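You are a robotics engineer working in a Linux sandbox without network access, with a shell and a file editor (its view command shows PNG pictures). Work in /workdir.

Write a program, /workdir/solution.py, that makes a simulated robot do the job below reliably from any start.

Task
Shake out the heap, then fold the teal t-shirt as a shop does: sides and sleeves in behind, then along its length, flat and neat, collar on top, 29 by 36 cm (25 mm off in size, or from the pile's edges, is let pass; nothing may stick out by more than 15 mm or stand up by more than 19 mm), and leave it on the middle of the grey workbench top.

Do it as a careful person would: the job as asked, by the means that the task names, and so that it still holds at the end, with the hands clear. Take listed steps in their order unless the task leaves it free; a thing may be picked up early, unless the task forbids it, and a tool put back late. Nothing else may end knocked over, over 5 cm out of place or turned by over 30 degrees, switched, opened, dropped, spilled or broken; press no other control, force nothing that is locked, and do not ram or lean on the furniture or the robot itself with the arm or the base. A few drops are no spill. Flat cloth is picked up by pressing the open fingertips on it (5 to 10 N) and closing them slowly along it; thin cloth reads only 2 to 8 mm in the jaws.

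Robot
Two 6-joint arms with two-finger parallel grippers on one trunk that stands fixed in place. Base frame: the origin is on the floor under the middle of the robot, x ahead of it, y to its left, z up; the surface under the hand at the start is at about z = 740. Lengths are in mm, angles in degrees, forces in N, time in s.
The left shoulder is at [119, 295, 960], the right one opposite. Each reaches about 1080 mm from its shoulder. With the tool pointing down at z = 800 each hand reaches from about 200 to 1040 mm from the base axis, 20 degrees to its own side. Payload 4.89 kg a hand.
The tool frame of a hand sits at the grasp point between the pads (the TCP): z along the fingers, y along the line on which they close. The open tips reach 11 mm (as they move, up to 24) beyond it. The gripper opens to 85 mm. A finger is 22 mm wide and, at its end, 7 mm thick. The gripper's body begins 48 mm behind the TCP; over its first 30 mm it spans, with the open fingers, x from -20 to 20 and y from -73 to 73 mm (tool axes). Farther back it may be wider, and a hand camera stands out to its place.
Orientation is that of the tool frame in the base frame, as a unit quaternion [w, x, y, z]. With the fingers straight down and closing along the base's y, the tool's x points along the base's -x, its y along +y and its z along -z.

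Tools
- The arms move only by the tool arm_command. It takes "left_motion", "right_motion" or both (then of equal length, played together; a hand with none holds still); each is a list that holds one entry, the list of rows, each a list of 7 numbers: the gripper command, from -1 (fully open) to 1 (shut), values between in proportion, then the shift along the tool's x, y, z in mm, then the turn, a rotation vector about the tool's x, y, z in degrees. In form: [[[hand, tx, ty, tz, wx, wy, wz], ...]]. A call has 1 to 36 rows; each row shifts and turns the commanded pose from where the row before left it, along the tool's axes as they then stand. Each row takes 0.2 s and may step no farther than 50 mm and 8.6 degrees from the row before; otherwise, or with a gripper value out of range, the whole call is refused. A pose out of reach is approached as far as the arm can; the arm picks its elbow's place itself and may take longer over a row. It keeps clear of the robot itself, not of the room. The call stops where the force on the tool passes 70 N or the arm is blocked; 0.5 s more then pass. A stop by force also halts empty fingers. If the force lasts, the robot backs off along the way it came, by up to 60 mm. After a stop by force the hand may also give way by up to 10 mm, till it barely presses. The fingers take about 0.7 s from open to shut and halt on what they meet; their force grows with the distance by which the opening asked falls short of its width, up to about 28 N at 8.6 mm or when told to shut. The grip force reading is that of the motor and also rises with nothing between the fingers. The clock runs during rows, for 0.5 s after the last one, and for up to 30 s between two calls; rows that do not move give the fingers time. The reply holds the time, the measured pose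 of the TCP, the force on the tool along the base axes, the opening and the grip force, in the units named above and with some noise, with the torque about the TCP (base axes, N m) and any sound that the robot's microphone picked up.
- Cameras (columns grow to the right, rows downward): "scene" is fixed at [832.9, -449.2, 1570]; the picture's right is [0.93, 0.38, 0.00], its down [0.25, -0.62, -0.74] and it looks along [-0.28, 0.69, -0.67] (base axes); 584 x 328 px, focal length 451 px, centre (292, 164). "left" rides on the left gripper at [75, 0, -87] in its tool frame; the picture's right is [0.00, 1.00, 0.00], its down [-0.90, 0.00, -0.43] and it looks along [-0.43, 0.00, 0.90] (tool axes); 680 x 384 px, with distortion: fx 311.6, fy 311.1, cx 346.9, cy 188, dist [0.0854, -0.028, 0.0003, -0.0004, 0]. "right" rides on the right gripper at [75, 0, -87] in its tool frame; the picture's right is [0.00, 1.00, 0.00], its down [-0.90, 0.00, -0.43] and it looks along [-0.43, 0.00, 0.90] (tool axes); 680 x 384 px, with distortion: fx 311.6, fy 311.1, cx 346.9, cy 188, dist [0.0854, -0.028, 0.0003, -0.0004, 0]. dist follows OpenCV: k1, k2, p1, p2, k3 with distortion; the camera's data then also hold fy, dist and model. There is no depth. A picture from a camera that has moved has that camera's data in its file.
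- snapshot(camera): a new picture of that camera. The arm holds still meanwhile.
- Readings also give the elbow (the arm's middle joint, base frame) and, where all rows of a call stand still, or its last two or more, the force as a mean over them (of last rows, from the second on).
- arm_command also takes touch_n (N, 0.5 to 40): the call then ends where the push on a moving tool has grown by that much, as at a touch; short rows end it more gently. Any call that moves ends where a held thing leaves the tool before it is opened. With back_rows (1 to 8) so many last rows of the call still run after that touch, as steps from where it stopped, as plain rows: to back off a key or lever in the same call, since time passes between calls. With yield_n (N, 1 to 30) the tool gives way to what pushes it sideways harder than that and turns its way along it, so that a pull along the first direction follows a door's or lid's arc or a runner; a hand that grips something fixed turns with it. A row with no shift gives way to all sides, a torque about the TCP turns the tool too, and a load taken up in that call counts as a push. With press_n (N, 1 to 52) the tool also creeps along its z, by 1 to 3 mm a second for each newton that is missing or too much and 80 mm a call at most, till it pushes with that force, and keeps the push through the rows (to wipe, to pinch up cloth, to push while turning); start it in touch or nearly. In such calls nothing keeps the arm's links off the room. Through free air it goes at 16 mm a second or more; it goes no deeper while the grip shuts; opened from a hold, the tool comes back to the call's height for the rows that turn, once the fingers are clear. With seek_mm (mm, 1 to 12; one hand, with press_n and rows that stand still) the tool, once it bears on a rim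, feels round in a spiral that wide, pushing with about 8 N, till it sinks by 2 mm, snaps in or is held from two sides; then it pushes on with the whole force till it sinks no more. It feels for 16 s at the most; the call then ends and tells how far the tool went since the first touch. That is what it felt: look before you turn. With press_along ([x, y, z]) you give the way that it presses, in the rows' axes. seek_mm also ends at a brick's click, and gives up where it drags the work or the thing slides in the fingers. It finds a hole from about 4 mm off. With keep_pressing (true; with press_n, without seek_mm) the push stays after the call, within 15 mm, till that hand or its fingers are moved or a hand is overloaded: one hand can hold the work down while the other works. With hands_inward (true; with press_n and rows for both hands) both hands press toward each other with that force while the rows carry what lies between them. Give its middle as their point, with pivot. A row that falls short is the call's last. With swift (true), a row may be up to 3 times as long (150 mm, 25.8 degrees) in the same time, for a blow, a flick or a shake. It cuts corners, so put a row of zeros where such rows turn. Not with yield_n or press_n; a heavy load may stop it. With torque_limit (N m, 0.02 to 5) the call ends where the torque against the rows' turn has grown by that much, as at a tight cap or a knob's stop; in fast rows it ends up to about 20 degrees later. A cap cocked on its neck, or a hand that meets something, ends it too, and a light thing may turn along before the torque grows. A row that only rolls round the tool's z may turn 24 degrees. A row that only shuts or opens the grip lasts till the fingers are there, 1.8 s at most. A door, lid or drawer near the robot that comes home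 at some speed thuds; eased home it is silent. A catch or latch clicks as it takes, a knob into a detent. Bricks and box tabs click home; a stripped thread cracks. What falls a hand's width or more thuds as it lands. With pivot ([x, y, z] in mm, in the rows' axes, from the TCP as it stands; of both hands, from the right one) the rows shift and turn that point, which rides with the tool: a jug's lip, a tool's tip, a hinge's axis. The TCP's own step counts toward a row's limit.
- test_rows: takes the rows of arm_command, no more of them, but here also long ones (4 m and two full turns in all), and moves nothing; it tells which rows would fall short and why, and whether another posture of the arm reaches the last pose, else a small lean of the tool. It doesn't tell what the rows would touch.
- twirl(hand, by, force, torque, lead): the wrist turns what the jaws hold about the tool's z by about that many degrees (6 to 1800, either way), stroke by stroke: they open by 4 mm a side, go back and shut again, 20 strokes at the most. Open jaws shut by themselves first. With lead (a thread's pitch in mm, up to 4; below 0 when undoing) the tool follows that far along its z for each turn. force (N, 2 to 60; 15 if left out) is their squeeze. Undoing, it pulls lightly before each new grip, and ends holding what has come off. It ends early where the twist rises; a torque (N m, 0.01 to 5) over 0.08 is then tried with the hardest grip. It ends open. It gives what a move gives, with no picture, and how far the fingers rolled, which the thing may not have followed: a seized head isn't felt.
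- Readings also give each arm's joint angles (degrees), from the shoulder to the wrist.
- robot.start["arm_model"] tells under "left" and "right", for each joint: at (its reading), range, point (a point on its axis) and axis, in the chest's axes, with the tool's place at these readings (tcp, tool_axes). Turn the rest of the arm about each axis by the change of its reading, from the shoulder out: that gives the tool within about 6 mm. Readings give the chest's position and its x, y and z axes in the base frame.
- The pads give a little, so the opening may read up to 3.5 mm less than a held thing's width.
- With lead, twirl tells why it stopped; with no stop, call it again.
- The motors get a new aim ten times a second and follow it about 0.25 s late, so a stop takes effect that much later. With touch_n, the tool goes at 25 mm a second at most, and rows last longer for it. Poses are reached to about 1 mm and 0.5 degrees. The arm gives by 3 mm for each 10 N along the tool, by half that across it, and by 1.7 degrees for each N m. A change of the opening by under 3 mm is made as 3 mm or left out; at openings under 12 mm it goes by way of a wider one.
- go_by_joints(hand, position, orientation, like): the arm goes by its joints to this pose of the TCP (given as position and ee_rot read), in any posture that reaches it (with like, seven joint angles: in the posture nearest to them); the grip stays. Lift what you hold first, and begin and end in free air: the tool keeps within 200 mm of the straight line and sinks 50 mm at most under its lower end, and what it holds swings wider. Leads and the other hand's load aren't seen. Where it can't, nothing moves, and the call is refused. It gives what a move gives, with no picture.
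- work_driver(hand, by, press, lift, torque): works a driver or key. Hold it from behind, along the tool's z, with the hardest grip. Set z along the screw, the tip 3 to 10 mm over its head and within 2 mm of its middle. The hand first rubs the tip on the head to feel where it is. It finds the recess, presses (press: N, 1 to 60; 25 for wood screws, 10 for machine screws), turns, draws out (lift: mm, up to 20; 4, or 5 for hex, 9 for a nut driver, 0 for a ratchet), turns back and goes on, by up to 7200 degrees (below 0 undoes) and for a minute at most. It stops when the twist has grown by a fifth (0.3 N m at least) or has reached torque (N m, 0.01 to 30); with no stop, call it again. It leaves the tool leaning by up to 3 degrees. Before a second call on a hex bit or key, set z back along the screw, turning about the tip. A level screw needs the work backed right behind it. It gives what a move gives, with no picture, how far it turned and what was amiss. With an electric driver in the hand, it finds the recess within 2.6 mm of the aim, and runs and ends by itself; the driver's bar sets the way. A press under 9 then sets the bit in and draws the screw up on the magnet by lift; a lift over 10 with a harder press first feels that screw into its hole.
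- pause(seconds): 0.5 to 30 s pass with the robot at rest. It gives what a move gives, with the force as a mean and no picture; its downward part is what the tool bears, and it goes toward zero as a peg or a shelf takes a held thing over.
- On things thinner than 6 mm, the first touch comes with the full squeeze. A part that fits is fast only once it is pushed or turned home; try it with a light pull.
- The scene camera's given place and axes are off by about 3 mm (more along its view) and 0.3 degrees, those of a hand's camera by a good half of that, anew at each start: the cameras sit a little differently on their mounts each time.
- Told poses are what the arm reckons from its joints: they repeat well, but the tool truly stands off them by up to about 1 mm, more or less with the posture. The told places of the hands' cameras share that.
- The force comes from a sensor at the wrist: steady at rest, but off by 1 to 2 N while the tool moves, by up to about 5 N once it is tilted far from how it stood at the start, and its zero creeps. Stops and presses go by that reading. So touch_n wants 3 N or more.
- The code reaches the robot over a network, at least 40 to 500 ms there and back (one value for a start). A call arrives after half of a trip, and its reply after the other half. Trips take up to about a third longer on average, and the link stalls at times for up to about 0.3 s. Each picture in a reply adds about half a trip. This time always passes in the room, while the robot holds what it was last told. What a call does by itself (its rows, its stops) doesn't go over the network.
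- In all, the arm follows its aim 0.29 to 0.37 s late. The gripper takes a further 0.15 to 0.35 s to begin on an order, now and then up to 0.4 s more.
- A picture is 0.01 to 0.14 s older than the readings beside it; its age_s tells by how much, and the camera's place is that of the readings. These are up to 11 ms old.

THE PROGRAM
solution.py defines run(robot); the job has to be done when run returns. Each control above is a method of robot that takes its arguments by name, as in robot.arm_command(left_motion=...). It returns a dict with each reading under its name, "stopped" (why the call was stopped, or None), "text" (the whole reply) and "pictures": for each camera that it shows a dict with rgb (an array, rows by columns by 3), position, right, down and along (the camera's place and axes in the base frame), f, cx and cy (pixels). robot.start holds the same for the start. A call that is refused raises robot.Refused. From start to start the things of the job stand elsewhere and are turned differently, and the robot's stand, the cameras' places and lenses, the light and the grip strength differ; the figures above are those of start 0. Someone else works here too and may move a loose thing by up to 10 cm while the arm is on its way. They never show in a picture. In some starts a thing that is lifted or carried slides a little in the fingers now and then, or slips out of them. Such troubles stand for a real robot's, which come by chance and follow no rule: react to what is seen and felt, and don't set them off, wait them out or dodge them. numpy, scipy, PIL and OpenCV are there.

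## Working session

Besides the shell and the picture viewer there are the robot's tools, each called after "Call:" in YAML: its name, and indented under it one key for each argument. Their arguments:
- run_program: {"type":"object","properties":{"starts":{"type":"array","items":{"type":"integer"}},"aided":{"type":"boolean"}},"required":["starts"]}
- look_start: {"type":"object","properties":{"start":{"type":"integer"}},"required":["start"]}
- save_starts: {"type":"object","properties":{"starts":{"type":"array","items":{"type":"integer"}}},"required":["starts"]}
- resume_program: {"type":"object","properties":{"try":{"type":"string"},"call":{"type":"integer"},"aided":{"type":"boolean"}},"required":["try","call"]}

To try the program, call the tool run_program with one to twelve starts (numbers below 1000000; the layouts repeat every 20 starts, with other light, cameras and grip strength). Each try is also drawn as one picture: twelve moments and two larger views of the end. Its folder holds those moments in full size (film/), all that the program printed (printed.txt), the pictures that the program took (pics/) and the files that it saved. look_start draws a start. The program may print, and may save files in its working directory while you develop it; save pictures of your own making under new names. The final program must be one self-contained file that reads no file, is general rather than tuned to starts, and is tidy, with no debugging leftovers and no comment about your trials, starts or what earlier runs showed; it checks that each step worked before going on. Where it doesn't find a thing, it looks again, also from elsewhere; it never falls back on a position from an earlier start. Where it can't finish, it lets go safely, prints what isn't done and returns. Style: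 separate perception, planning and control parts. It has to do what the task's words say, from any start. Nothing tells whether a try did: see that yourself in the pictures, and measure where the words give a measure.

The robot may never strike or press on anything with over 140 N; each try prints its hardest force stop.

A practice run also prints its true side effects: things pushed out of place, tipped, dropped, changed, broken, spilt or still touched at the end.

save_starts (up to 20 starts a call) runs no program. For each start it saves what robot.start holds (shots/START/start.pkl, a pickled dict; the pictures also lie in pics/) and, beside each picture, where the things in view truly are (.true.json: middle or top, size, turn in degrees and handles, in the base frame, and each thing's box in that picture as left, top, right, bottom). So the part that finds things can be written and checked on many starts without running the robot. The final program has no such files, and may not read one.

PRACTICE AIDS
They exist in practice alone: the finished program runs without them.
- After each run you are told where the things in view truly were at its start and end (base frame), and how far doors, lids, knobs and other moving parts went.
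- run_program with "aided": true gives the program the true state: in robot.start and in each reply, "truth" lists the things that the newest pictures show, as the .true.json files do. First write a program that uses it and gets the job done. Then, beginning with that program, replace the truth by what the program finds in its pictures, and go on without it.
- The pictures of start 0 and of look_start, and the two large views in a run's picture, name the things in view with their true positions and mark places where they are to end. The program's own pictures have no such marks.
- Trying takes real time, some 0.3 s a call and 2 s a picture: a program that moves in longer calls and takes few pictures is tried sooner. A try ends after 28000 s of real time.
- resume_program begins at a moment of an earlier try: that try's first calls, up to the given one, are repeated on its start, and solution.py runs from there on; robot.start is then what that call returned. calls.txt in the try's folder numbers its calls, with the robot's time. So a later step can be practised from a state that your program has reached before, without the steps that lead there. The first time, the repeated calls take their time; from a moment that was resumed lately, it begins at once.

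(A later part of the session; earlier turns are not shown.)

```bash
cd /workdir/dev; cat parts/l_plan.py
```

```text
# =============================================================================
# Planning: where to take hold of the shirt
# =============================================================================

PILE_WIDTH, PILE_LENGTH = 290.0, 360.0
STRIP_WIDTH = 286.0                     # the strip spreads a little under the fold along its length
FOLD_BULGE = 17.0                       # a fold's edge comes to lie this far outside the line that was pinched
FOLD_U = STRIP_WIDTH / 2 - FOLD_BULGE
OUTER_U = 168.0                         # a side folded on this line leaves half of the print in view
TOP_HALF, HANG_HEIGHT, LAY_STROKE = 348.0, 352.0, 370.0
GRIP_U, TOE_IN = 92.0, 18.0             # how the hands hold the strip's middle, so that its sides stay in

Spot = namedtuple("Spot", "point closing")
Hold = namedtuple("Hold", "spots near_side on_line")
Step = namedtuple("Step", "shift height stretch toe speed")     # of two held spots, from where they were taken
Style = namedtuple("Style", "opening yaw skew")     # a pinch's opening, its best yaw and the most it may be askew
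AT_TIP, AT_EDGE, THROUGH_ALL = Style(NARROW_PINCH, 70, 90), Style(NARROW_PINCH, 70, 45), Style(WIDE_PINCH, 0, 60)


def tip_spot(mask, direction):
    point, inwards = tip_towards(mask, unit(direction))
    return Spot(point, inwards + 90)


def end_spot(layout, place, u, v, way, within=22.0):
    """A spot just inside the shirt's top edge (way 1) or hem (way -1), if the edge is where it should be."""
    off = layout.edge_along(place.at(u, v), way * place.up, within)
    return None if off is None else Spot(place.at(u, v + way * (off - 20)), place.angle + 90)


def top_spots(layout, side, to_fold):
    """Spots at the collar end of one side, as (cost, spot, on the fold line)."""
    place, matched, spots = layout.top, layout.matched, []
    sure = matched["shoulder", side] + matched["neck", side] + 0.5 * matched["cuff", side]
    costs = (0.0, 1.5, 1.5) if to_fold else (1.5, 0.0, 2.0)
    for cost, u in zip(costs, (FOLD_U, OUTER_U, NECK_SIDE[0] + 5)):
        spot = end_spot(layout, place, side * u, shoulder_height(u), 1)
        if spot and sure > 0.6:
            spots.append((cost + max(0.0, 2 - sure), spot, u == FOLD_U))
    tip = tip_spot(layout.mask, side * layout.whole.axes[0] + 0.8 * layout.whole.up)
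    u, v = layout.whole.own(tip.point)
    if v > 400 and side * u > 60:
        spots.append((5 - matched["cuff", side], tip, False))
    return spots


def hem_spots(layout, side, to_fold):
    """Spots at the hem of one side, as (cost, spot, on the fold line)."""
    place, matched, spots = layout.bottom, layout.matched, []
    spot = end_spot(layout, place, side * (FOLD_U if to_fold else OUTER_U), 0, -1)
    if spot and matched["hem", side] > 0.6 and matched["side", side] > 0.5:
        spots.append((2 - matched["hem", side] - matched["side", side], spot, to_fold))
    tip = tip_spot(layout.mask, 0.7 * side * layout.whole.axes[0] - layout.whole.up)
    u, v = layout.whole.own(tip.point)
    if v < 220 and side * u > 0:
        spots.append((1.2 + norm(vec(side * u, v) - HEM_CORNER) / 150, tip, False))
    return spots


def pinch_poses(arms, bench, spots, style):
    """The best poses for pinching these spots at once; None if the hands cannot get there."""
    for count in (1, 45):
        choices = []
        for hand, spot in spots.items():
            found = pinch_choices(arms[hand], vec(*spot.point, bench.top), spot.closing, style)
            choices.append([(cost, pose, [arm_balls(arms[hand], raised(pose, height)) for height in (0, 70)])
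                            for cost, pose in islice(found, count)])
            if not choices[-1]:
                return None
        for pair in sorted(product(*choices), key=lambda pair: sum(choice[0] for choice in pair)):
            if len(pair) < 2 or all(gap_between(*balls) > 18 for balls in zip(pair[0][2], pair[1][2])):
                return {hand: choice[1] for hand, choice in zip(spots, pair)}
    return None


def worth_trying(spots, failed):
    """Whether these spots have failed fewer than two times."""
    return sum(all(norm(spot.point - old[hand].point) < 25 for hand, spot in spots.items())
               for old in failed if old.keys() == spots.keys()) < 2


def first_fold_place(bench, near_side):
    """Where the right hand lays down its end of the first fold, if that is the strip's near side or its far one."""
    return vec(max(bench.near + 75, 475) if near_side else max(bench.near + 275, 600) + FOLD_U,
               max(bench.free_from() + 62, 20))


def choose_side_hold(layout, arms, failed):
    """The best hold along a side, one hand at the shoulder and one at the hem; None if none is in reach. The far side
    is not folded first where that would leave the strip's middle too far away for the right hand."""
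    middle = first_fold_place(layout.bench, False) + vec(-FOLD_U - GRIP_U, LENGTH - TOP_HALF - 20)
    roomy = arms["right"].reaches(tip_pose((*middle, layout.bench.top + 70), (20, 0), 0, WIDE_PINCH))
    options = []
    for side, hands in product((1, -1), (HANDS, HANDS[::-1])):
        near_side = (side < 0) == (hands == HANDS)
        to_fold = layout.face_up and (near_side or roomy)
        detour = 0.0 if near_side or roomy else 1.0
        for (top_cost, top, top_on), (hem_cost, hem, hem_on) in product(top_spots(layout, side, to_fold),
                                                                        hem_spots(layout, side, to_fold)):
            spots = dict(sorted(zip(hands, (top, hem))))
            swing = abs(wrap(bearing(spots["left"].point - spots["right"].point) - 90))
            poses = swing < 115 and worth_trying(spots, failed) and pinch_poses(arms, layout.bench, spots, AT_EDGE)
            if poses:
                lean = max(norm(pose[3:5]) for pose in poses.values())
                options.append((top_cost + hem_cost + detour + lean / 40 + swing / 120,
                                Hold(spots, near_side, top_on and hem_on)))
    return min(options, key=lambda option: option[0])[1] if options else None


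def overhangs(layout, hold):
    """How far the shirt will reach beyond the right hand, and down from the line between the hands."""
    right, left = (layout.whole.own(hold.spots[hand].point) for hand in ("right", "left"))
    along, points = unit(right - left), WHOLE.points - right
    return min(110.0, float(np.max(points @ along))), float(np.abs(points @ left_of(along)).max())


def choose_tips(layout, arms, failed):
    """Two neighbouring tips of a half-spread shirt for the two hands; None if it has none within reach."""
    hull = to_base(cv2.convexHull(cv2.findNonZero(layout.mask.astype(np.uint8)))[:, 0])
    gaps = spatial.distance.cdist(hull, hull)
    ends = hull[list(np.unravel_index(np.argmax(gaps), gaps.shape))]
    aside = (hull - ends[0]) @ left_of(unit(ends[1] - ends[0]))
    if np.abs(aside).max() < 170:
        return None
    third = tip_spot(layout.mask, left_of(unit(ends[1] - ends[0])) * np.sign(aside[np.argmax(np.abs(aside))]))
    for end, other in sorted((ends, ends[::-1]), key=lambda pair: pair[0][1]):
        tip = tip_spot(layout.mask, end - other)
        for spots in ({"left": third, "right": tip}, {"left": tip, "right": third}):
            if (norm(tip.point - third.point) > 280 and worth_trying(spots, failed)
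                    and pinch_poses(arms, layout.bench, spots, AT_TIP)):
                return spots
    return None


def choose_tip(layout, arms, ways, failed):
    """The cloth's tip for the left hand towards the first of these bearings that has one within reach."""
    for way in ways:
        spots = {"left": tip_spot(layout.mask & layout.bench.area(12), heading(way))}
        if worth_trying(spots, failed) and pinch_poses(arms, layout.bench, spots, AT_TIP):
            return spots
    return None


def ways_round(layout):
    """Bearings all round the cloth, beginning with the one in which it sticks out farthest."""
    cloth = GRID[layout.mask]
    middle = cloth.mean(0)
    first = bearing(cloth[np.argmax(np.linalg.norm(cloth - middle, axis=1))] - middle)
    return [first + 137 * step for step in range(12)]


def folded_side(layout):
    """The side (1 or -1) that is folded in on its line while the other lies flat and the print shows; else None."""
    for side in (1, -1):
        edge = layout.side_edge(side, STRIP_WIDTH / 2)
        if (layout.known and layout.print_area > 2500 and layout.side_is_flat(-side) and len(edge) > 11
                and np.abs(np.polyval(np.polyfit(*edge.T, 1), [0, 640]) - STRIP_WIDTH / 2).max() < 26):
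            return side
    return None


def second_side_spots(layout, side):
    """Spots at shoulder and hem that lie one strip's width from the folded side; None if an edge is astray."""
    line = np.polyfit(*layout.side_edge(side, STRIP_WIDTH / 2).T, 1)
    spots = []
    for place, way, v in ((layout.top, 1, shoulder_height(FOLD_U)), (layout.bottom, -1, 0.0)):
        u = place.own(layout.whole.at(side * (np.polyval(line, v) - STRIP_WIDTH + FOLD_BULGE), v))[0]
        spots.append(end_spot(layout, place, u, shoulder_height(u) if way > 0 else 0, way))
    return None if None in spots else dict(zip(HANDS, sorted(spots, key=lambda spot: -spot.point[1])))


def middle_spots(strip):
    """Spots to both sides of the strip's middle on the line of its fold, the left hand's on the far side."""
    v = strip.top - TOP_HALF
    middle = (strip.side_at(1, v) + strip.side_at(-1, v)) / 2
    points = sorted((strip.place.at(middle + side * GRIP_U, v) for side in (-1, 1)), key=lambda point: -point[0])
    return {hand: Spot(point, strip.place.angle) for hand, point in zip(HANDS, points)}


def tuck_steps(inwards):
    """Lift the fold line till side and sleeve hang, and lay it back so that they go in behind."""
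    table = [(8, 30, 0, 40), (40, 90, 8, 45), (130, 190, 20, 45), (215, 240, 20, 45),
             (200, 215, 20, 30), (110, 110, 20, 45), (25, 40, 16, 45), (-5, 14, 12, 20)]
    return [Step(inwards * shift, height, stretch, 0, speed) for shift, height, stretch, speed in table]


def halving_steps(shift, way):
    """Lift the strip by its middle till both halves hang, carry it by this shift and lay it down this way, so that
    the hem half comes to lie beneath the collar half."""
    high, end = HANG_HEIGHT, LAY_STROKE
    table = [(0, 0, 35, 35), (0.2, 0, 110, 45), (0.9, 0, 0.75 * high, 45), (1, 0, high, 35), (1, 50, high - 25, 30),
             (1, 200, 170, 45), (1, end - 50, 60, 45), (1, end - 15, 30, 35), (1, end, 24, 20)]
    return [Step(shift * share + way * stroke, height, -4 * np.clip(height / 100 - 0.3, 0, 1),
                 TOE_IN * np.clip(height / 100 - 0.3, 0, 1), speed) for share, stroke, height, speed in table]


def step_ways(arms, bench, start, spots, step):
    """The ways in which the hands that took these spots at these poses can make this step."""
    along = unit(spots["left"].point - spots["right"].point)
    points = {hand: vec(*(spot.point + step.shift + along * arms[hand].side * step.stretch / 2), bench.top + step.height)
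              for hand, spot in spots.items()}
    return holding_poses(arms, start, points, step.toe, 40 + step.height / 3)


def pile_shift(arms, bench, spots, way):
    """How far to carry the hanging strip before laying it down this way, so that the pile ends clear of other things
    and as near the middle of the top as an easy reach allows; None if there is no such place."""
    start, held = pinch_poses(arms, bench, spots, THROUGH_ALL), (spots["left"].point + spots["right"].point) / 2
    if start is None:
        return None
    ideal = bench.middle - vec(30, 0) - way * PILE_LENGTH / 2 - held
    rightmost = bench.free_from() + (15 if way[1] > 0 else 40 + LAY_STROKE) - held[1]
    shifts = {(ideal[0] + dx, max(rightmost, ideal[1] + dy)) for dx in (0, -45, -90, -135) for dy in (60, 0, -60, -120)}
    best = (np.inf, None)
    for cost, shift in sorted(((norm(shift - ideal) / 13) ** 2 + abs(shift[0]) / 10, shift) for shift in shifts):
        steps = halving_steps(vec(*shift), way)
        for step in (steps[3], steps[-1]):
            ways = step_ways(arms, bench, start, spots, step) if cost < best[0] else []
            cost += ways[0][0] if ways else np.inf
        if cost < best[0]:
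            best = (cost, vec(*shift))
    return best[1]


def pile_faults(pile, layout):
    """What is wrong with the folded shirt, in words."""
    checks = {"its width": pile.width > PILE_WIDTH - 24 and pile.span < PILE_WIDTH + 25,
              "its length": abs(pile.length - PILE_LENGTH) < 22,
              "its edges": pile.sticks_out < 20,
              "its top side": layout.print_area > 2500,
              "its place": np.abs(pile.middle - layout.bench.middle).max() < 220}
    return [name for name, good in checks.items() if not good]
```

```bash
cd /workdir/dev; cat parts/n_handler.py
```

```text
# =============================================================================
# Control: taking, carrying and laying the cloth
# =============================================================================

def pace(poses, speed):
    return {**poses, "speed": speed}


class Handler:
    """The moves that the hands make with the shirt. Each raises Mishap where it goes wrong."""

    def __init__(self, rig, bench):
        self.rig, self.arms, self.bench = rig, rig.arms, bench

    def check_held(self, hands):
        for hand in hands:
            if not self.rig.holds(hand):
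                raise Mishap(f"the {hand} hand holds no cloth")

    def check_arrived(self, goal, within):
        for hand, pose in goal.items():
            if norm(self.rig.pose(hand)[:3] - pose[:3]) > within:
                raise Mishap(f"the {hand} hand fell short")

    def carry(self, *legs, hands=HANDS):
        stopped = self.rig.move(*legs)
        self.check_held(hands)
        if stopped:
            raise Mishap(stopped)

    def yaws(self):
        return {hand: float(np.clip(pose[5], -70, 100)) for hand, pose in self.rig.poses().items()}

    def abreast(self, ys, yaws):
        """A function that gives the poses of both hands at these ys, for an x, a height over the top and a lean."""
        return lambda x, height, lean=0: air_poses(
            self.arms, {hand: vec(x, y, self.bench.top + height) for hand, y in ys.items()}, yaws, lean)

    def pinch(self, spots, style, aside=()):
        """Press the open fingertips on these spots and close them along the cloth."""
        rig, poses = self.rig, pinch_poses(self.arms, self.bench, spots, style)
        if poses is None:
            raise Mishap("the spots to pinch are out of reach")
        rig.move(*rig.travel({**all_raised(poses, 70), **dict(aside)}, style.opening), pace(all_raised(poses, 16), 60),
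                 all_raised(poses, 4))
        self.check_arrived(poses, 20)
        for _ in range(3):
            if all(rig.force(hand)[2] > 2.5 for hand in spots):
                break
            rig.move({**all_raised(rig.poses(spots), -0.5), "rows": 2}, press_n=7)
        poses, rise = rig.poses(spots), tip_depth(SHUT) - tip_depth(style.opening)
        stopped = rig.move({**all_raised(poses, -0.4), "rows": 2},
                           {**with_jaws(all_raised(poses, rise), SHUT), "rows": 4}, press_n=7)
        if stopped:
            raise Mishap(stopped)
        weak = rig.poses([hand for hand in spots if rig.holds(hand) and rig.grip(hand) < 12])
        if weak and style is not THROUGH_ALL:
            rig.move({**with_jaws(all_raised(weak, 1), 14), "rows": 3},
                     {**with_jaws(all_raised(weak, 1.5), SHUT), "rows": 3})
        self.check_held(spots)

    def release(self, hands=HANDS, opening=35):
        poses = self.rig.poses(hands)
        clear = {hand: air_pose(self.arms[hand], pose[:3] + vec(0, 0, 50) - 70 * tool_axes(pose)[:, 2], pose[5], pose[3:5])
                 for hand, pose in poses.items()}
        self.rig.move({**with_jaws(all_raised(poses, 3), opening), "rows": 4}, {**all_raised(poses, 40), "rows": 2},
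                      {**{hand: pose for hand, pose in clear.items() if pose is not None}, "rows": 2})

    def set_down(self):
        """Put whatever the hands still hold back on the free part of the top, and let go."""
        rig, bench = self.rig, self.bench
        held = [hand for hand in HANDS if rig.holds(hand)]
        if any(rig.pose(hand)[2] > bench.top + 300 or not bench.is_free(rig.pose(hand)) for hand in held):
            poses = rig.poses()
            up = air_poses(self.arms, {hand: vec(*pose[:2], max(pose[2], bench.top + 420)) for hand, pose in poses.items()},
                           {hand: pose[5] for hand, pose in poses.items()})
            middle = bench.free_from() + 300 + {("left",): -200, ("right",): 250}.get(tuple(held), 0)
            at = self.abreast({"left": middle + 250, "right": middle - 250}, self.yaws())
            rig.move(pace(up, 90))
            rig.move(*[pace(stop, 140) for stop in route(self.arms, up, at(480, 780, 25))],
                     pace(at(bench.near + 430, 710, 25), 100),
                     *[pace({hand: at(x, height)[hand] for hand in held}, 100)
                       for x, height in ((bench.near + 400, 510), (bench.near + 130, 60))])
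        self.release()

    def hang_and_trail(self):
        """Shake what the left hand holds, then draw it out over the top; returns its length."""
        rig, bench = self.rig, self.bench
        x, y, here = max(bench.near + 170, 550), bench.free_from() + 190, rig.pose("left")
        yaw = float(np.clip(here[5], -90, 90))

        def left(point, lean, spin=yaw):
            return air_poses(self.arms, {"left": point}, {"left": spin}, lean)

        def eye(place, target):
            return {"right": camera_pose(self.arms["right"], vec(x, y, bench.top) + place, vec(x, y, bench.top) + target, 90)}

        top = left(vec(x, y, bench.top + 900), 40)
        halfway = left(vec((x + here[0]) / 2, (y + here[1]) / 2, bench.top + 410), 10, (yaw + here[5]) / 2)
        self.carry(pace({"left": raised(here, 50)}, 60), pace(halfway, 120),
                   pace({**top, **eye(vec(-80, -450, 440), vec(0, 0, 260))}, 130),
                   *[pace(all_raised(top, drop), 140) for drop in (-220, 0, -220, 0)], {**top, "rows": 2}, hands=["left"])
        height, lowest = rig.pose("left")[2] - bench.top, lowest_height(rig.view("right"), top["left"][:2])
        length = 480.0 if lowest is None else float(np.clip(height + bench.top - lowest, 450, 900))
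        end = left(vec(x, y + min(520, length), bench.top + max(100, length - 420)), 10)
        self.carry(pace(left(vec(x, y, bench.top + min(length, height)), 20), 100),
                   pace({**end, **eye(vec(-60, -120, 400), vec(0, 20, 0))}, 80), hands=["left"])
        return length

    def trailing_tip(self):
        mask = PlanView([self.rig.view("right")], self.bench.top + 6).cloth() & self.bench.area()
        if mask.sum() * CELL ** 2 < 3000:
            raise Mishap("the trailing end does not show")
        return tip_spot(mask, vec(0, -1))

    def shake_out(self, spots, twice):
        """Hang the shirt from this spot, if twice then again from its lowest tip, and spread it between the hands."""
        for again in (False, True)[:1 + twice]:
            if again:
                self.release(["left"])
                spots = {"left": self.trailing_tip()}
            aside = vec(450, min(self.bench.free_from() - 250, spots["left"].point[1] - 450), self.bench.top + 410)
            self.pinch(spots, AT_TIP, air_poses(self.arms, {"right": aside}, {"right": 120}))
            length = self.hang_and_trail()
        self.pinch({"right": self.trailing_tip()}, AT_TIP)
        self.spread(length - 90)

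    def stretch(self, x, height, middle, gap, yaws):
        """Lift with both hands, bring them abreast and part them till the cloth is taut; returns their distance."""
        rig, poses = self.rig, self.rig.poses()
        goal = self.abreast({"left": middle + gap / 2, "right": middle - gap / 2}, yaws)(x, height, 20)
        up, between = all_raised(poses, 70), poses["left"][:2] - poses["right"][:2]
        legs, swing = [pace(up, 60)], wrap(bearing(between) - 90)
        if abs(swing) > 40:
            half = {hand: (up[hand] + goal[hand]) / 2 for hand in HANDS}
            centre = (half["left"][:3] + half["right"][:3]) / 2
            spoke = vec(*heading(90 + swing / 2), 0) * (norm(between) + gap) / 4
            legs.append(pace(air_poses(self.arms, {"left": centre + spoke, "right": centre - spoke},
                                       {hand: half[hand][5] for hand in HANDS}, 10), 120))
        self.carry(*legs, pace(goal, 120))
        self.check_arrived(goal, 40)
        for _ in range(3):
            apart = {hand: pose[:3] + vec(0, 80 * self.arms[hand].side, 0) for hand, pose in rig.poses().items()}
            if (rig.move(pace(air_poses(self.arms, apart, yaws, 20), 5), touch_n=4.5)
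                    or min(abs(rig.force(hand)[1]) for hand in HANDS) > 2.5):
                break
        self.check_held(HANDS)
        return rig.pose("left")[1] - rig.pose("right")[1]

    def lay_near(self, at, depth, end):
        """Shake the hanging shirt, swing it out and draw it down towards the robot, till the hands are at this x."""
        high, low = at(480, depth + 250, 30), at(480, depth + 100, 30)
        out = min(at(end + depth + 20, depth + 30, 20)["right"][0], end + depth + 20)
        self.carry(*[pace(poses, 140) for poses in (high, low, high, low, high)], high,
                   pace(at(out, depth + 170, 30), 145), pace(at(out, depth + 20, 20), 145),
                   pace(at(0.55 * out + 0.45 * end, 0.48 * depth), 145), pace(at(end + 30, 60), 90), pace(at(end, 36), 30))
        self.release()

    def lay_away(self, at, depth, end):
        """Shake the hanging shirt and draw it over the near edge onto the top, till the hands are at this x."""
        near = self.bench.near
        start = max(255, min(end - depth - 70, near - 30), near - 90)
        high, low = at(max(start, 400), depth + 190, 10), at(max(start, 400), depth + 50, 10)
        height = min(depth + 25, end - start - 20)
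        self.carry(*[pace(poses, 140) for poses in (high, low, high, low)], pace(at(start, depth + 60), 50),
                   pace(at(start, height), 80), pace(at((start + end) / 2, (height + 50) / 2), 100),
                   pace(at(end - 40, 60), 100), pace(at(end, 36), 25))
        self.release()

    def spread(self, gap):
        """Stretch the shirt between the hands, which hold it at least this far apart, and lay it out."""
        bench, yaws = self.bench, self.yaws()
        middle = (bench.free_from() + bench.left) / 2
        gap = self.stretch(480, 680, min(middle, 330), gap, yaws) - 10
        right = min(middle - gap / 2, bench.free_from() + 100)
        self.lay_near(self.abreast({"left": right + gap, "right": right}, yaws), 540, max(bench.near + 60, 360))

    def spread_by_tips(self, spots):
        self.pinch(spots, AT_TIP)
        self.spread(norm(spots["left"].point - spots["right"].point) - 40)

    def relay(self, layout, hold):
        """Lift the shirt by one side and lay it afresh, face up. If it lay so already, that side ends in behind."""
        bench = self.bench
        (beyond, depth), away = overhangs(layout, hold), hold.near_side != layout.face_up
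        end, right = first_fold_place(bench, not away)
        if not hold.on_line:
            right = bench.free_from() + max(beyond, 45) + 15
        gap = norm(hold.spots["left"].point - hold.spots["right"].point)
        self.pinch(hold.spots, AT_EDGE)
        yaws = self.yaws()
        gap = self.stretch(460, depth + 100, right + gap / 2 + 15, gap - (0 if hold.on_line else 40), yaws)
        at = self.abreast({"left": right + gap - (18 if hold.on_line else 10), "right": right}, yaws)
        if away and depth < 580:
            self.lay_away(at, depth, min(end + depth - FOLD_U - CUFF_TIP[0], 870))
        else:
            self.lay_near(at, min(depth, 560), end if hold.on_line else max(bench.near + 60, 360))

    def fold(self, spots, steps):
        """Take the two held spots through these steps, and let go."""
        path = smoothest([step_ways(self.arms, self.bench, self.rig.poses(), spots, step) for step in steps])
        if path is None:
            raise Mishap("the fold is out of reach")
        self.carry(*[pace(poses, step.speed) for poses, step in zip(path, steps)])
        self.release(opening=32)

    def tuck_side(self, spots, inwards):
        self.pinch(spots, AT_EDGE)
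        self.fold(spots, tuck_steps(inwards))

    def halve(self, spots, steps, insist):
        """Fold the strip along its length; if it insists, only where the fingers feel all of its layers."""
        self.pinch(spots, THROUGH_ALL)
        if insist and not all(self.rig.width(hand) > 5.0 and self.rig.grip(hand) > 10 for hand in HANDS):
            raise Mishap("the sides folded in are not fast in the fingers")
        self.fold(spots, steps)
```

```bash
cd /workdir/dev; cat parts/k_poses.py parts/e_shirt.py parts/f_strip.py parts/d_tips.py
```

```text
# =============================================================================
# Planning: poses that the arms can reach
# =============================================================================

class Mishap(Exception):
    """A step cannot be done, or did not do what it should."""


def raised(pose, height):
    return pose + vec(0, 0, height, 0, 0, 0)


def all_raised(poses, height):
    return {hand: raised(pose, height) for hand, pose in poses.items()}


def with_jaws(poses, opening):
    return {hand: np.append(pose, opening) for hand, pose in poses.items()}


def air_pose(arm, point, yaw, lean=(0.0, 0.0), most=110):
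    """A pose at this point that leans as asked, or outwards or inwards from that as the reach demands."""
    outwards = unit(np.asarray(point[:2]) - arm.base[:2])
    for extra in [*range(0, most + 1, 4), *range(-4, -61, -4)]:
        pose = vec(*point, *(outwards * extra + lean), yaw)
        if arm.reaches(pose, 16):
            return pose
    return None


def air_poses(arms, points, yaws, least=0.0):
    """Poses for the hands at these points, all drawn towards the robot by the same step until they are in reach."""
    shift = vec(0, 0, 0)
    for _ in range(80):
        poses = {hand: air_pose(arms[hand], point + shift, yaws[hand], least * unit((point - arms[hand].base)[:2]))
                 for hand, point in points.items()}
        stuck = [hand for hand, pose in poses.items() if pose is None]
        if not stuck:
            return poses
        arm = arms[stuck[0]]
        home = arm.base + vec(450, -arm.side * 100, 200) - points[stuck[0]] - shift
        shift += 10 * unit(home * (1, 1 if len(points) == 1 else 0.2, 1))
    raise Mishap("no pose within reach")


def arm_balls(arm, pose):
    chain, share = arm.chain(pose), np.linspace(0, 1, 8)[:, None]
    return np.vstack([np.column_stack([a + (b - a) * share, np.full(8, radius)])
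                      for a, b, radius in zip(chain[:-1], chain[1:], (105, 105, 52, 45, 45, 48, 35))])


def gap_between(left, right):
    return float(np.min(spatial.distance.cdist(left[:, :3], right[:, :3]) - left[:, 3:] - right[:, 3]))


def clearance(arms, poses):
    """The smallest gap between the two arms at these poses."""
    return gap_between(*(arm_balls(arms[hand], poses[hand]) for hand in HANDS))


def route(arms, start, goal):
    """Waypoints from these poses to those on which the arms keep apart: together, in turn, or by a wider place."""
    def least_gap(stops):
        legs = zip([start, *stops], stops)
        return min(clearance(arms, {hand: a[hand] + (b[hand] - a[hand]) * t for hand in HANDS})
                   for a, b in legs for t in np.linspace(0.1, 0.9, 9))

    def ways(a, b):
        return [[b], [{**a, "right": b["right"]}, b], [{**a, "left": b["left"]}, b]]

    options = ways(start, goal)
    apart = vec(*unit(goal["left"][:2] - goal["right"][:2]) + vec(0, 0.5), 0) * 45
    wide = {hand: air_pose(arms[hand], pose[:3] + apart * arms[hand].side + vec(0, 0, 30), pose[5], pose[3:5])
            for hand, pose in goal.items()}
    if all(pose is not None for pose in wide.values()):
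        options += [stops + [goal] for stops in ways(start, wide)]
    aside = air_pose(arms["right"], start["right"][:3] + vec(-30, -260, 70), start["right"][5])
    if aside is not None:
        options.append([{**start, "right": aside}, {**goal, "right": aside}, goal])
    enough = min(40.0, clearance(arms, start), clearance(arms, goal))
    return max(options, key=lambda stops: min(least_gap(stops), enough))


TILTS = sorted((abs(roll) + 4 * abs(twist), roll, twist) for twist in (0, 8, -8, 18, -18, 32, -32)
               for roll in (0, 8, -8, 16, -16, 24, -24, 33, -33, 44, -44, 58, -58))


def holding_poses(arms, start, points, toe, most_lean):
    """Ways to bring the shut fingertips from these poses to these points, toed in by an angle, as (cost, tilts, poses),
    cheapest first. For reach and room the hands roll about the line between them, which does not twist the cloth."""
    along = vec(*unit((points["left"] - points["right"])[:2]), 0)

    def choices(hand):
        for cost, roll, twist in TILTS:
            tilt = turn(along * roll) @ turn(vec(*left_of(along), 0) * (twist + toe * arms[hand].side))
            lean, yaw = lean_and_yaw(tilt @ tool_axes(start[hand]))
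            pose = tip_pose(points[hand], lean, start[hand][5] + wrap(yaw - start[hand][5]), SHUT)
            if norm(lean) < most_lean and arms[hand].reaches(pose, 16):
                yield cost, (roll, twist), pose, arm_balls(arms[hand], pose)

    return sorted(((left[0] + right[0] + 6 * max(0.0, 32 - gap_between(left[3], right[3])),
                    vec(*left[1], *right[1]), {"left": left[2], "right": right[2]})
                   for left, right in product(*(islice(choices(hand), 28) for hand in HANDS))), key=lambda way: way[0])


def smoothest(ways):
    """The cheapest and smoothest run of poses through these ways for each step; None if a step has none."""
    if not all(ways):
        return None
    best = [(0.0, np.zeros(4), [])]
    for step in ways:
        best = [min(((total + cost + norm(tilts - last) ** 2 / 30, tilts, path + [poses]) for total, last, path in best),
                    key=lambda entry: entry[0]) for cost, tilts, poses in step[:40]]
    return min(best, key=lambda entry: entry[0])[2]


def camera_pose(arm, eye, target, yaw):
    """A pose from which the hand's camera looks at the target, from the eye or as near as the arm gets."""
    eye = np.array(eye, float)
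    for _ in range(60):
        along = unit(target - eye)
        for twist in (0, -15, 15, -30):
            top = vec(*-heading(yaw + twist), 0)
            top = unit(top - along * (top @ along))
            axes = np.column_stack([top, np.cross(along, top), along]) @ turn([0, CAMERA_PITCH, 0])
            lean, spin = lean_and_yaw(axes)
            pose = vec(*(eye - axes @ CAMERA_AT), *lean, yaw + wrap(spin - yaw))
            if arm.reaches(pose):
                return pose
        eye += 15 * unit(arm.base + vec(400, -arm.side * 150, 300) - eye)
    raise Mishap("no view within reach")


def tip_pose(point, lean, yaw, opening):
    """The pose that puts the lowest part of the fingertips at this point."""
    pose = vec(*point, *lean, yaw)
    axes = tool_axes(pose)
    pose[:3] -= axes[:, 2] * tip_depth(opening)
    pose[2] += 11 * abs(axes[2, 0])
    return pose


def pinch_choices(arm, point, closing, style):
    """Yields (cost, pose) with both fingertips on the point: upright and closing along this bearing come first."""
    options = [(abs(skew) + abs(lean) + abs(yaw - style.yaw) / 10, lean, yaw)
               for skew in range(-style.skew, style.skew + 1, 15) for lean in (-45, -36, -28, -20, -10, 0, 10, 20, 28, 35)
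               for yaw in wrap(closing - 90 + skew, 180) + vec(-180, 0, 180) if abs(yaw - arm.azimuth(point)) < 190]
    for cost, lean, yaw in sorted(options) if norm(point[:2] - arm.base[:2]) < 1060 else []:
        pose = tip_pose(point, heading(yaw) * lean, yaw, style.opening)
        if arm.reaches(pose) and arm.reaches(raised(pose, 70)):
            yield cost, pose


# =============================================================================
# Perception: the shirt's outline
# =============================================================================
# The shirt's own frame has u across it from the middle and v up from the hem.

HALF_WIDTH, LENGTH, SHIRT_AREA = 240.0, 680.0, 350000.0
HEM_CORNER, ARMPIT, CUFF_LOW, CUFF_TIP = vec(HALF_WIDTH, 0), vec(HALF_WIDTH, 401), vec(287, 388), vec(369, 516)
NECK_SIDE, COLLAR_TIP, NAPE = vec(90, 668), vec(77, LENGTH), vec(0, 656)
SEAMS = {"hem": (vec(0, 0), HEM_CORNER), "side": (HEM_CORNER, ARMPIT), "cuff": (ARMPIT, CUFF_LOW, CUFF_TIP),
         "shoulder": (CUFF_TIP, vec(202, 618), NECK_SIDE), "neck": (NECK_SIDE, COLLAR_TIP, vec(45, 661), NAPE)}
HALF_OUTLINE = np.vstack([corner for corners in SEAMS.values() for corner in corners]).astype(np.float32)


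def shoulder_height(u):
    line = np.array(SEAMS["shoulder"][::-1])
    return float(np.interp(abs(u), line[:, 0], line[:, 1]))


class Pattern:
    """Points along the flat shirt's outline between two heights, with their outward normals, part and side."""

    def __init__(self, low, high, step=8.0):
        rows = [((a + (b - a) * t) * (side, 1), -left_of(unit(b - a)) * (side, 1), (name, side))
                for name, corners in SEAMS.items() for a, b in zip(corners[:-1], corners[1:])
                for t in np.arange(0.5, max(1, round(norm(b - a) / step))) / max(1, round(norm(b - a) / step))
                for side in (-1, 1)]
        points, normals, self.parts = zip(*[row for row in rows if low <= row[0][1] <= high])
        self.points, self.normals, self.low, self.high = np.array(points), np.array(normals), low, high
        self.tree = spatial.cKDTree(np.hstack([self.points, 22 * self.normals]))


WHOLE, TOP, BOTTOM = Pattern(-np.inf, np.inf), Pattern(360, np.inf), Pattern(-np.inf, 220)


class Outline:
    """Evenly spaced points along a blob's edge, with their outward normals."""

    def __init__(self, mask, step=8.0):
        contour = max(cv2.findContours(mask.astype(np.uint8), cv2.RETR_EXTERNAL, cv2.CHAIN_APPROX_NONE)[0], key=len)
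        points = ndimage.gaussian_filter1d(to_base(contour[:, 0]), 1.5, axis=0, mode="wrap")
        run = np.concatenate([[0], np.cumsum(np.linalg.norm(np.diff(points, axis=0), axis=1))])
        points = np.column_stack([np.interp(np.arange(0, run[-1], step), run, points[:, k]) for k in (0, 1)])
        tangents = np.roll(points, -1, 0) - np.roll(points, 1, 0)
        normals = tangents[:, ::-1] * (1, -1) / np.maximum(np.linalg.norm(tangents, axis=1, keepdims=True), 1e-6)
        self.normals = normals * np.sign(np.sum(normals * (points - points.mean(0))))
        self.points = points + self.normals * CELL / 2

    def keep(self, chosen):
        self.points, self.normals = self.points[chosen], self.normals[chosen]


class Placement:
    """A pattern laid over the plan view: the middle of its hem, and the bearing from there to the collar."""

    def __init__(self, origin, angle, pattern=WHOLE):
        self.origin, self.angle, self.pattern = np.array(origin, float), angle, pattern
        self.up = heading(angle)
        self.axes = np.array([-left_of(self.up), self.up])

    def at(self, u, v):
        return self.origin + vec(u, v) @ self.axes

    def own(self, points):
        return (np.asarray(points) - self.origin) @ self.axes.T

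    def misfit(self, outline):
        """For each outline point: how far it is off the pattern, how far outwards, and the pattern's normal there."""
        own = self.own(outline.points)
        distance, index = self.pattern.tree.query(np.hstack([own, 22 * outline.normals @ self.axes.T]))
        normals = self.pattern.normals[index]
        return distance, np.sum((own - self.pattern.points[index]) * normals, 1), normals @ self.axes

    def refined(self, outline, widths=(25, 18, 12, 9, 9)):
        placement = self
        for width in widths:
            distance, off, normal = placement.misfit(outline)
            weight = np.exp(-(distance / width) ** 2 / 4)
            pivot = np.average(outline.points, axis=0, weights=weight + 1e-9)
            lever = outline.points - pivot
            slopes = np.column_stack([normal, (lever[:, 0] * normal[:, 1] - lever[:, 1] * normal[:, 0]) / 300])
            slopes = slopes * weight[:, None]
            step = np.linalg.solve(slopes.T @ slopes + 0.3 * np.eye(3), slopes.T @ (off * weight))
            shift = step[:2] + left_of(placement.origin - pivot) * step[2] / 300
            placement = Placement(placement.origin + shift, placement.angle + np.degrees(step[2] / 300), self.pattern)
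        return placement

    def score(self, outline):
        """The length of outline that lies on the pattern, less what sticks out of it."""
        depth = np.array([cv2.pointPolygonTest(HALF_OUTLINE, (abs(u) + 1e-3, v), True)
                          for u, v in self.own(outline.points).tolist() if self.pattern.low < v < self.pattern.high])
        on = np.exp(-(self.misfit(outline)[0] / 11) ** 2 / 2)
        return 8.0 * float(on.sum() - np.clip(-depth / 40 - 0.4, 0, 1.5).sum())

    def matched(self, outline, within=14.0):
        """The share of each part and side of the pattern that the outline follows."""
        tree = spatial.cKDTree(np.hstack([self.own(outline.points), 12 * outline.normals @ self.axes.T]))
        near = tree.query(np.hstack([self.pattern.points, 12 * self.pattern.normals]))[0] < within
        return {part: float(np.mean(near[[p == part for p in self.pattern.parts]])) for part in set(self.pattern.parts)}

    def end(self, outline, pattern, shifts):
        """The best placement of one end of the shirt alone; pleats may have drawn it in from this one."""
        tries = [Placement(self.origin + shift * self.up, self.angle, pattern).refined(outline) for shift in shifts]
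        return max(tries, key=lambda placement: placement.score(outline))


def place_pattern(outline):
    """The ways in which the flat shirt can lie under this outline, as (score, placement), best first."""
    guesses, size, step, middle = [], 240, 10.0, outline.points.mean(0)
    for angle in range(0, 360, 5):
        axes = Placement((0, 0), angle).axes
        i, j = np.nonzero(outline.normals @ (WHOLE.normals @ axes).T > 0.96)
        cells = np.clip((outline.points[i] - WHOLE.points[j] @ axes - middle) / step + size / 2, 0, size - 1)
        votes = np.zeros((size, size), np.float32)
        np.add.at(votes, tuple(cells.astype(int).T), 1)
        votes = cv2.GaussianBlur(votes, (0, 0), 1.0)
        for _ in range(2):
            peak = np.unravel_index(np.argmax(votes), votes.shape)
            guesses.append((float(votes[peak]), (vec(*peak) + 0.5 - size / 2) * step + middle, angle))
            cv2.circle(votes, (int(peak[1]), int(peak[0])), 6, 0, -1)
    placements = [Placement(origin, angle).refined(outline)
                  for _, origin, angle in sorted(guesses, key=lambda guess: -guess[0])[:36]]
    return sorted(((placement.score(outline), placement) for placement in placements), key=lambda entry: -entry[0])


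def find_print(plan, mask):
    """The cells in which the white chest print shows."""
    light = plan.merge([view.rgb[..., 0] for view in plan.views if view.on_hand])
    inner = morph(mask, cv2.MORPH_ERODE, 12)
    usual = np.median(light[inner]) if inner.any() else np.inf
    return GRID[inner & (light > 2.0 * usual) & (plan.teal < 0.6)]


class Layout:
    """How the shirt lies on the bench, as one look shows it."""

    def __init__(self, plan, bench):
        self.bench = bench
        self.mask = plan.cloth() & bench.area()
        self.share = self.mask.sum() * CELL ** 2 / SHIRT_AREA
        self.found, self.known, self.score = self.share > 0.03, False, 0.0
        if not self.found:
            return
        self.outline = Outline(self.mask)
        self.outline.keep((sample(bench.area(8), self.outline.points) > 0.5)
                          & (sample(plan.seen, self.outline.points + 8 * self.outline.normals) > 0.9))
        self.print = find_print(plan, self.mask)
        self.print_area = len(self.print) * CELL ** 2
        self.face_up = self.print_area > 200
        found = sorted(((score + self._print_agrees(placement), placement)
                        for score, placement in place_pattern(self.outline)), key=lambda entry: -entry[0])
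        self.score, self.whole = found[0]
        self.rival = max([0] + [score for score, other in found if abs(wrap(other.angle - self.whole.angle)) > 30])
        self.known = self.score > 560 and self.score - self.rival > 180
        self.top = self.whole.end(self.outline, TOP, range(0, -121, -30))
        self.bottom = self.whole.end(self.outline, BOTTOM, range(0, 121, 30))
        self.matched = {**self.top.matched(self.outline), **self.bottom.matched(self.outline)}

    def _print_agrees(self, placement):
        if not self.face_up:
            return 0.0
        u, v = placement.own(self.print).T
        return 300.0 * float(np.mean((np.abs(u) < 120) & (v > 370) & (v < 560)))

    def edge_along(self, start, direction, reach=45.0):
        """How far from the start the cloth ends that way, if it does so within reach."""
        steps = np.arange(-reach, reach, 1.0)
        inside = sample(self.mask, start + steps[:, None] * direction) > 0.5
        return float(steps[inside].max()) + 0.5 if inside[0] and not inside[-1] else None

    def side_edge(self, side, about, heights=range(30, 620, 45)):
        """The cloth's edge on one side, near this distance from the middle, as rows of (v, distance)."""
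        offs = [(v, self.edge_along(self.whole.at(side * about, v), side * self.whole.axes[0], 60)) for v in heights]
        return np.array([(v, about + off) for v, off in offs if off is not None]).reshape(-1, 2)

    def side_is_flat(self, side):
        """Whether the body lies flat and square on this side, from the hem to the shoulder."""
        pleated = norm(self.top.at(side * 150, 330) - self.bottom.at(side * 150, 330)) > 35
        return bool(not pleated and self.matched["side", side] > 0.6 and self.matched["hem", side] > 0.7
                    and self.matched["shoulder", side] > 0.35)


class Oblong:
    """The folded shirt measured as an oblong whose length runs near a given bearing."""

    def __init__(self, mask, angle):
        u, v = np.arange(-330, 331, 2.0), np.arange(-480, 481, 2.0)
        grid = np.stack(np.meshgrid(u, v), -1)
        self.place = Placement(GRID[mask].mean(0), angle)
        for _ in range(3):
            inside = sample(mask, self.place.origin + grid @ self.place.axes) > 0.5
            rows = np.flatnonzero(inside.sum(1) > 0.6 * inside.sum(1).max())[8:-8]
            low = u[inside[rows].argmax(1)] - 1
            high = u[len(u) - 1 - inside[rows, ::-1].argmax(1)] + 1
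            slope, middle = theilslopes((low + high)[::4] / 2, v[rows][::4])[:2]
            measured, self.place = self.place, Placement(self.place.at(middle, 0),
                                                         self.place.angle - np.degrees(np.arctan(slope)))
        self.place, self.heights, self.sides = measured, v[rows], np.array([low, high])
        columns = np.flatnonzero(np.abs(u) < 110)
        self.bottom = float(np.median(v[inside[:, columns].argmax(0)])) - 1
        self.top = float(np.percentile(v[len(v) - 1 - inside[::-1, columns].argmax(0)], 93)) + 1
        self.width, self.length = float(np.median(high - low)), self.top - self.bottom
        self.span = float(np.percentile(high, 95) - np.percentile(low, 5))
        own = self.place.own(GRID[mask])
        self.sticks_out = float(max(np.abs(own[:, 0]).max() - self.width / 2, self.bottom - own[:, 1].min(),
                                    own[:, 1].max() - self.top))
        self.middle = self.place.at(0, (self.top + self.bottom) / 2)

    def side_at(self, side, v):
        return float(np.median(self.sides[int(side > 0), np.abs(self.heights - v) < 40]))


# =============================================================================
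# Perception: the ends of the cloth
# =============================================================================

def tip_towards(mask, direction, inset=24.0):
    """A place to pinch just inside the cloth's farthest point that way, and the bearing into the cloth there."""
    points = GRID[morph(mask, cv2.MORPH_OPEN, 5)]
    reach = points @ direction
    tip = points[reach > reach.max() - 3]
    tip = tip[np.argmin(np.linalg.norm(tip - tip.mean(0), axis=1))]
    inwards = unit(points[np.linalg.norm(points - tip, axis=1) < 60].mean(0) - tip)
    return tip + inwards * inset, bearing(inwards)


def lowest_height(view, line):
    """The height of the lowest cloth that hangs on the vertical line through this point; None if none shows."""
    mask = largest_blob(morph((view.tealness() > 0.55) & view.free, cv2.MORPH_OPEN, 5))
    rows, columns = np.nonzero(mask[::2, ::2])
    if len(rows) < 40:
        return None
    rays = view.rays(np.column_stack([columns, rows]) * 2.0)
    across = line - view.eye[:2]
    return float(np.min(view.eye[2] + rays[:, 2] * (across @ across) / np.maximum(rays[:, :2] @ across, 1e-6)))
```

```bash
cd /workdir; cat dev/d1.py dev/d2.py; ls runs/028_start17 runs/028_start17/pics | head -40; grep -v '^MOVE\|^  ' runs/028_start17/log.txt | cut -c1-260 | head -70
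```

```text
from devlog import log
import os,re,pickle
START=int(re.findall(r'\d+',os.getcwd())[-1]) if 'start' in os.getcwd() else 0
_print=print
def print(*a): _print(*a); log('>>',*a)
def describe(l):
    if l.score: log('LOOK share %.2f score %.0f rival %.0f angle %.0f print %.0f'%(l.share,l.score,l.rival,l.whole.angle,l.print_area),' '.join('%s %.1f/%.1f'%(k,l.matched[k,-1],l.matched[k,1]) for k in SEAMS))
_pinch=Handler.pinch
def pinch(s,spots,style,aside=()):
    p=pinch_poses(s.arms,s.bench,spots,style); log('pinch',p and {h:q.round().tolist() for h,q in p.items()}); _pinch(s,spots,style,aside)
Handler.pinch=pinch
_relay=Handler.relay
def relay(s,layout,hold):
    log('HOLD',hold.near_side,hold.on_line,{h:layout.whole.own(p.point).round().tolist() for h,p in hold.spots.items()},'face up',layout.face_up,np.round(overhangs(layout,hold)),np.round(first_fold_place(s.bench,hold.near_side))); _relay(s,layout,hold)
Handler.relay=relay
_cp=smoothest
def smoothest(ways):
    p=_cp(ways)
    log('   path',*[' '.join('%s%s'%(h[0].upper(),r[3:].round().astype(int).tolist()) for h,r in q.items())+';' for q in p or []])
    return p
_ps=pile_shift
def pile_shift(arms,bench,spots,way):
    import time; t=time.process_time()
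    c=(spots['left'].point+spots['right'].point)/2; shift=_ps(arms,bench,spots,way)
    log('HALVE',None if shift is None else 'shift %s pile off middle %s cpu %.1f'%(shift.round(),(c+shift+way*180-bench.middle).round(),time.process_time()-t)); return shift
_pf=pile_faults
def pile_faults(*a):
    f=_pf(*a); log('FAULTS',f); return f
class Dev(Job):
    def survey(s):
        l=super().survey(); b=s.bench
        pickle.dump((b.near,b.far,b.right,b.left,b.top,b.things,s.rig.gains),open('bench.pkl','wb'))
        log('bench',np.round([b.near,b.far,b.right,b.left]),b.free_from()); return l
    def look(s):
        l=super().look(); describe(l)
        if s.stage>=STRIP and l.found:
            o=s.shape=Oblong(l.mask,s.collar_way); w=o.sides[1]-o.sides[0]; sh=s.rig.robot.shirt()
            s.line='stage %d widths %s span %.0f len %.0f out %.0f angle %.0f mid %s'%(s.stage,[int(np.median(a)) for a in np.array_split(w,5)],o.span,o.length,o.sticks_out,o.place.angle,o.middle.round())
            if sh:
                c=np.array(sh['corners'])[:,:2]; own=np.array(sh['own_corners'])
                s.line+=' | true sides %s top %d hem from top %s z %s'%(np.linalg.norm(c-np.roll(c,1,0),axis=1).round(),sh['top_z'],(o.place.own(own[:2,:2])-(0,o.top)).round().tolist(),own[:,2])
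            log('SHAPE',s.line)
        return l
    def inspect(s):
        rig,b,c=s.rig,s.bench,s.shape.middle
        rig.move(*rig.travel({'left':camera_pose(rig.arms['left'],vec(c[0]-200,c[1]+330,b.top+200),vec(*c,b.top),-60),'right':camera_pose(rig.arms['right'],vec(c[0]-300,c[1]-230,b.top+200),vec(*c,b.top),40)},OPEN))
        rig.view('left'); rig.view('right')
VAR={}
def run(robot):
    globals().update(ROUNDS=11,ROUNDS_FOR_ONE_GO=11); globals().update(VAR.get(START,{})); log(VAR.get(START))
    s=Dev(Logged(robot)); print(s.run())
    if s.stage==PILE: s.inspect()
runs/028_start17:
bench.pkl
calls.txt
film
film.png
log.txt
pics
printed.txt
s002_left.pkl
s003_right.pkl
s004_scene.pkl
s008_right.pkl
s011_right.pkl
s017_right.pkl
s019_right.pkl
s029_left.pkl
s030_right.pkl
s031_scene.pkl
s041_left.pkl
s042_right.pkl
s043_scene.pkl
s052_left.pkl
s053_right.pkl
s054_scene.pkl
s063_left.pkl
s064_right.pkl
s065_scene.pkl
s075_left.pkl
s076_right.pkl
s077_scene.pkl
s087_left.pkl
s088_right.pkl
s089_scene.pkl
s098_left.pkl
s099_right.pkl
s100_scene.pkl
s110_left.pkl
s111_right.pkl
s112_scene.pkl
s122_left.pkl
None
bench [ 398. 1200. -353.  868.] 22.5
>> Shaking the shirt out
pinch {'left': [809.0, 362.0, 762.0, 0.0, 0.0, 57.0]}
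pinch {'left': [551.0, 223.0, 762.0, -0.0, 0.0, 106.0]}
pinch {'right': [637.0, 256.0, 762.0, -0.0, 0.0, 117.0]}
LOOK share 0.57 score 1292 rival 472 angle 320 print 4356 hem 0.2/0.0 side 1.0/0.0 cuff 1.0/0.0 shoulder 0.9/0.9 neck 0.8/0.9
>> Spreading the shirt by two tips
pinch {'left': [854.0, 578.0, 762.0, 0.0, 0.0, 16.0], 'right': [469.0, 63.0, 762.0, 0.0, 0.0, 47.0]}
LOOK share 0.71 score 1183 rival 480 angle 185 print 0 hem 1.0/0.6 side 1.0/0.8 cuff 0.6/0.7 shoulder 0.0/0.0 neck 0.0/0.0
>> Laying the shirt out by one side
HOLD False False {'left': [-167.0, 30.0], 'right': [-341.0, 486.0]} face up False [ 85. 672.] [799.  84.]
pinch {'left': [921.0, 322.0, 762.0, 0.0, 0.0, 5.0], 'right': [481.0, 110.0, 762.0, 0.0, 0.0, 69.0]}
LOOK share 0.78 score 1067 rival 515 angle 286 print 5381 hem 1.0/0.7 side 1.0/0.0 cuff 0.0/0.0 shoulder 0.5/0.7 neck 0.6/1.0
>> Laying the shirt out by one side
HOLD True False {'left': [140.0, 57.0], 'right': [118.0, 647.0]} face up True [ 38. 490.] [475.  84.]
pinch {'left': [450.0, 659.0, 762.0, -0.0, 0.0, 147.0], 'right': [633.0, 99.0, 762.0, -0.0, 0.0, 108.0]}
LOOK share 0.74 score 1692 rival 810 angle 266 print 656 hem 1.0/0.9 side 1.0/0.0 cuff 1.0/0.0 shoulder 1.0/0.1 neck 1.0/1.0
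>> Laying the shirt out by one side
HOLD False False {'left': [-166.0, 16.0], 'right': [-168.0, 613.0]} face up True [ 65. 535.] [799.  84.]
pinch {'left': [778.0, 689.0, 762.0, 0.0, 0.0, 86.0], 'right': [735.0, 93.0, 762.0, 0.0, 0.0, 85.0]}
LOOK share 0.76 score 1427 rival 673 angle 270 print 4969 hem 0.7/1.0 side 0.0/1.0 cuff 0.0/0.0 shoulder 0.3/0.6 neck 1.0/1.0
>> Folding the first side in behind
HOLD True True {'left': [125.0, 17.0], 'right': [130.0, 627.0]} face up True [ 51. 496.] [475.  84.]
pinch {'left': [564.0, 716.0, 762.0, 0.0, 0.0, 90.0], 'right': [559.0, 107.0, 762.0, 0.0, 0.0, 89.0]}
LOOK share 0.71 score 1610 rival 917 angle 272 print 731 hem 1.0/0.5 side 1.0/0.0 cuff 1.0/0.0 shoulder 1.0/0.2 neck 1.0/1.0
>> Laying the shirt out by one side
HOLD False False {'left': [-167.0, 14.0], 'right': [-165.0, 613.0]} face up True [ 66. 532.] [799.  84.]
pinch {'left': [747.0, 714.0, 762.0, -0.0, 0.0, 91.0], 'right': [761.0, 115.0, 762.0, -0.0, 0.0, 91.0]}
LOOK share 0.76 score 1321 rival 676 angle 269 print 4888 hem 0.7/1.0 side 0.0/1.0 cuff 0.0/0.0 shoulder 0.3/0.6 neck 1.0/1.0
>> Folding the first side in behind
HOLD True True {'left': [127.0, 13.0], 'right': [127.0, 641.0]} face up True [ 38. 494.] [475.  84.]
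pinch {'left': [561.0, 717.0, 762.0, -0.0, 0.0, 90.0], 'right': [552.0, 89.0, 762.0, -0.0, 0.0, 90.0]}
LOOK share 0.72 score 1553 rival 849 angle 270 print 3750 hem 1.0/0.5 side 1.0/0.0 cuff 1.0/0.0 shoulder 1.0/0.1 neck 1.0/1.0
>> Laying the shirt out by one side
HOLD False False {'left': [-168.0, 14.0], 'right': [-168.0, 618.0]} face up True [ 60. 534.] [799.  84.]
pinch {'left': [754.0, 728.0, 762.0, 0.0, 0.0, 89.0], 'right': [757.0, 124.0, 762.0, 0.0, 0.0, 90.0]}
LOOK share 0.76 score 1349 rival 696 angle 270 print 5100 hem 0.8/1.0 side 0.0/1.0 cuff 0.0/0.0 shoulder 0.3/0.4 neck 1.0/1.0
>> Folding the first side in behind
HOLD True True {'left': [127.0, 15.0], 'right': [127.0, 639.0]} face up True [ 39. 494.] [475.  84.]
pinch {'left': [560.0, 708.0, 762.0, -0.0, 0.0, 90.0], 'right': [555.0, 84.0, 762.0, 0.0, 0.0, 90.0]}
LOOK share 0.71 score 1555 rival 846 angle 271 print 631 hem 1.0/0.5 side 1.0/0.0 cuff 1.0/0.0 shoulder 1.0/0.1 neck 1.0/1.0
>> Laying the shirt out by one side
HOLD False False {'left': [-168.0, 14.0], 'right': [-168.0, 619.0]} face up True [ 59. 535.] [799.  84.]
pinch {'left': [751.0, 724.0, 762.0, -0.0, 0.0, 90.0], 'right': [760.0, 118.0, 762.0, -0.0, 0.0, 90.0]}
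LOOK share 0.76 score 1314 rival 685 angle 270 print 4912 hem 0.8/1.0 side 0.0/1.0 cuff 0.0/0.0 shoulder 0.3/0.5 neck 1.0/1.0
>> the shirt is not folded
```

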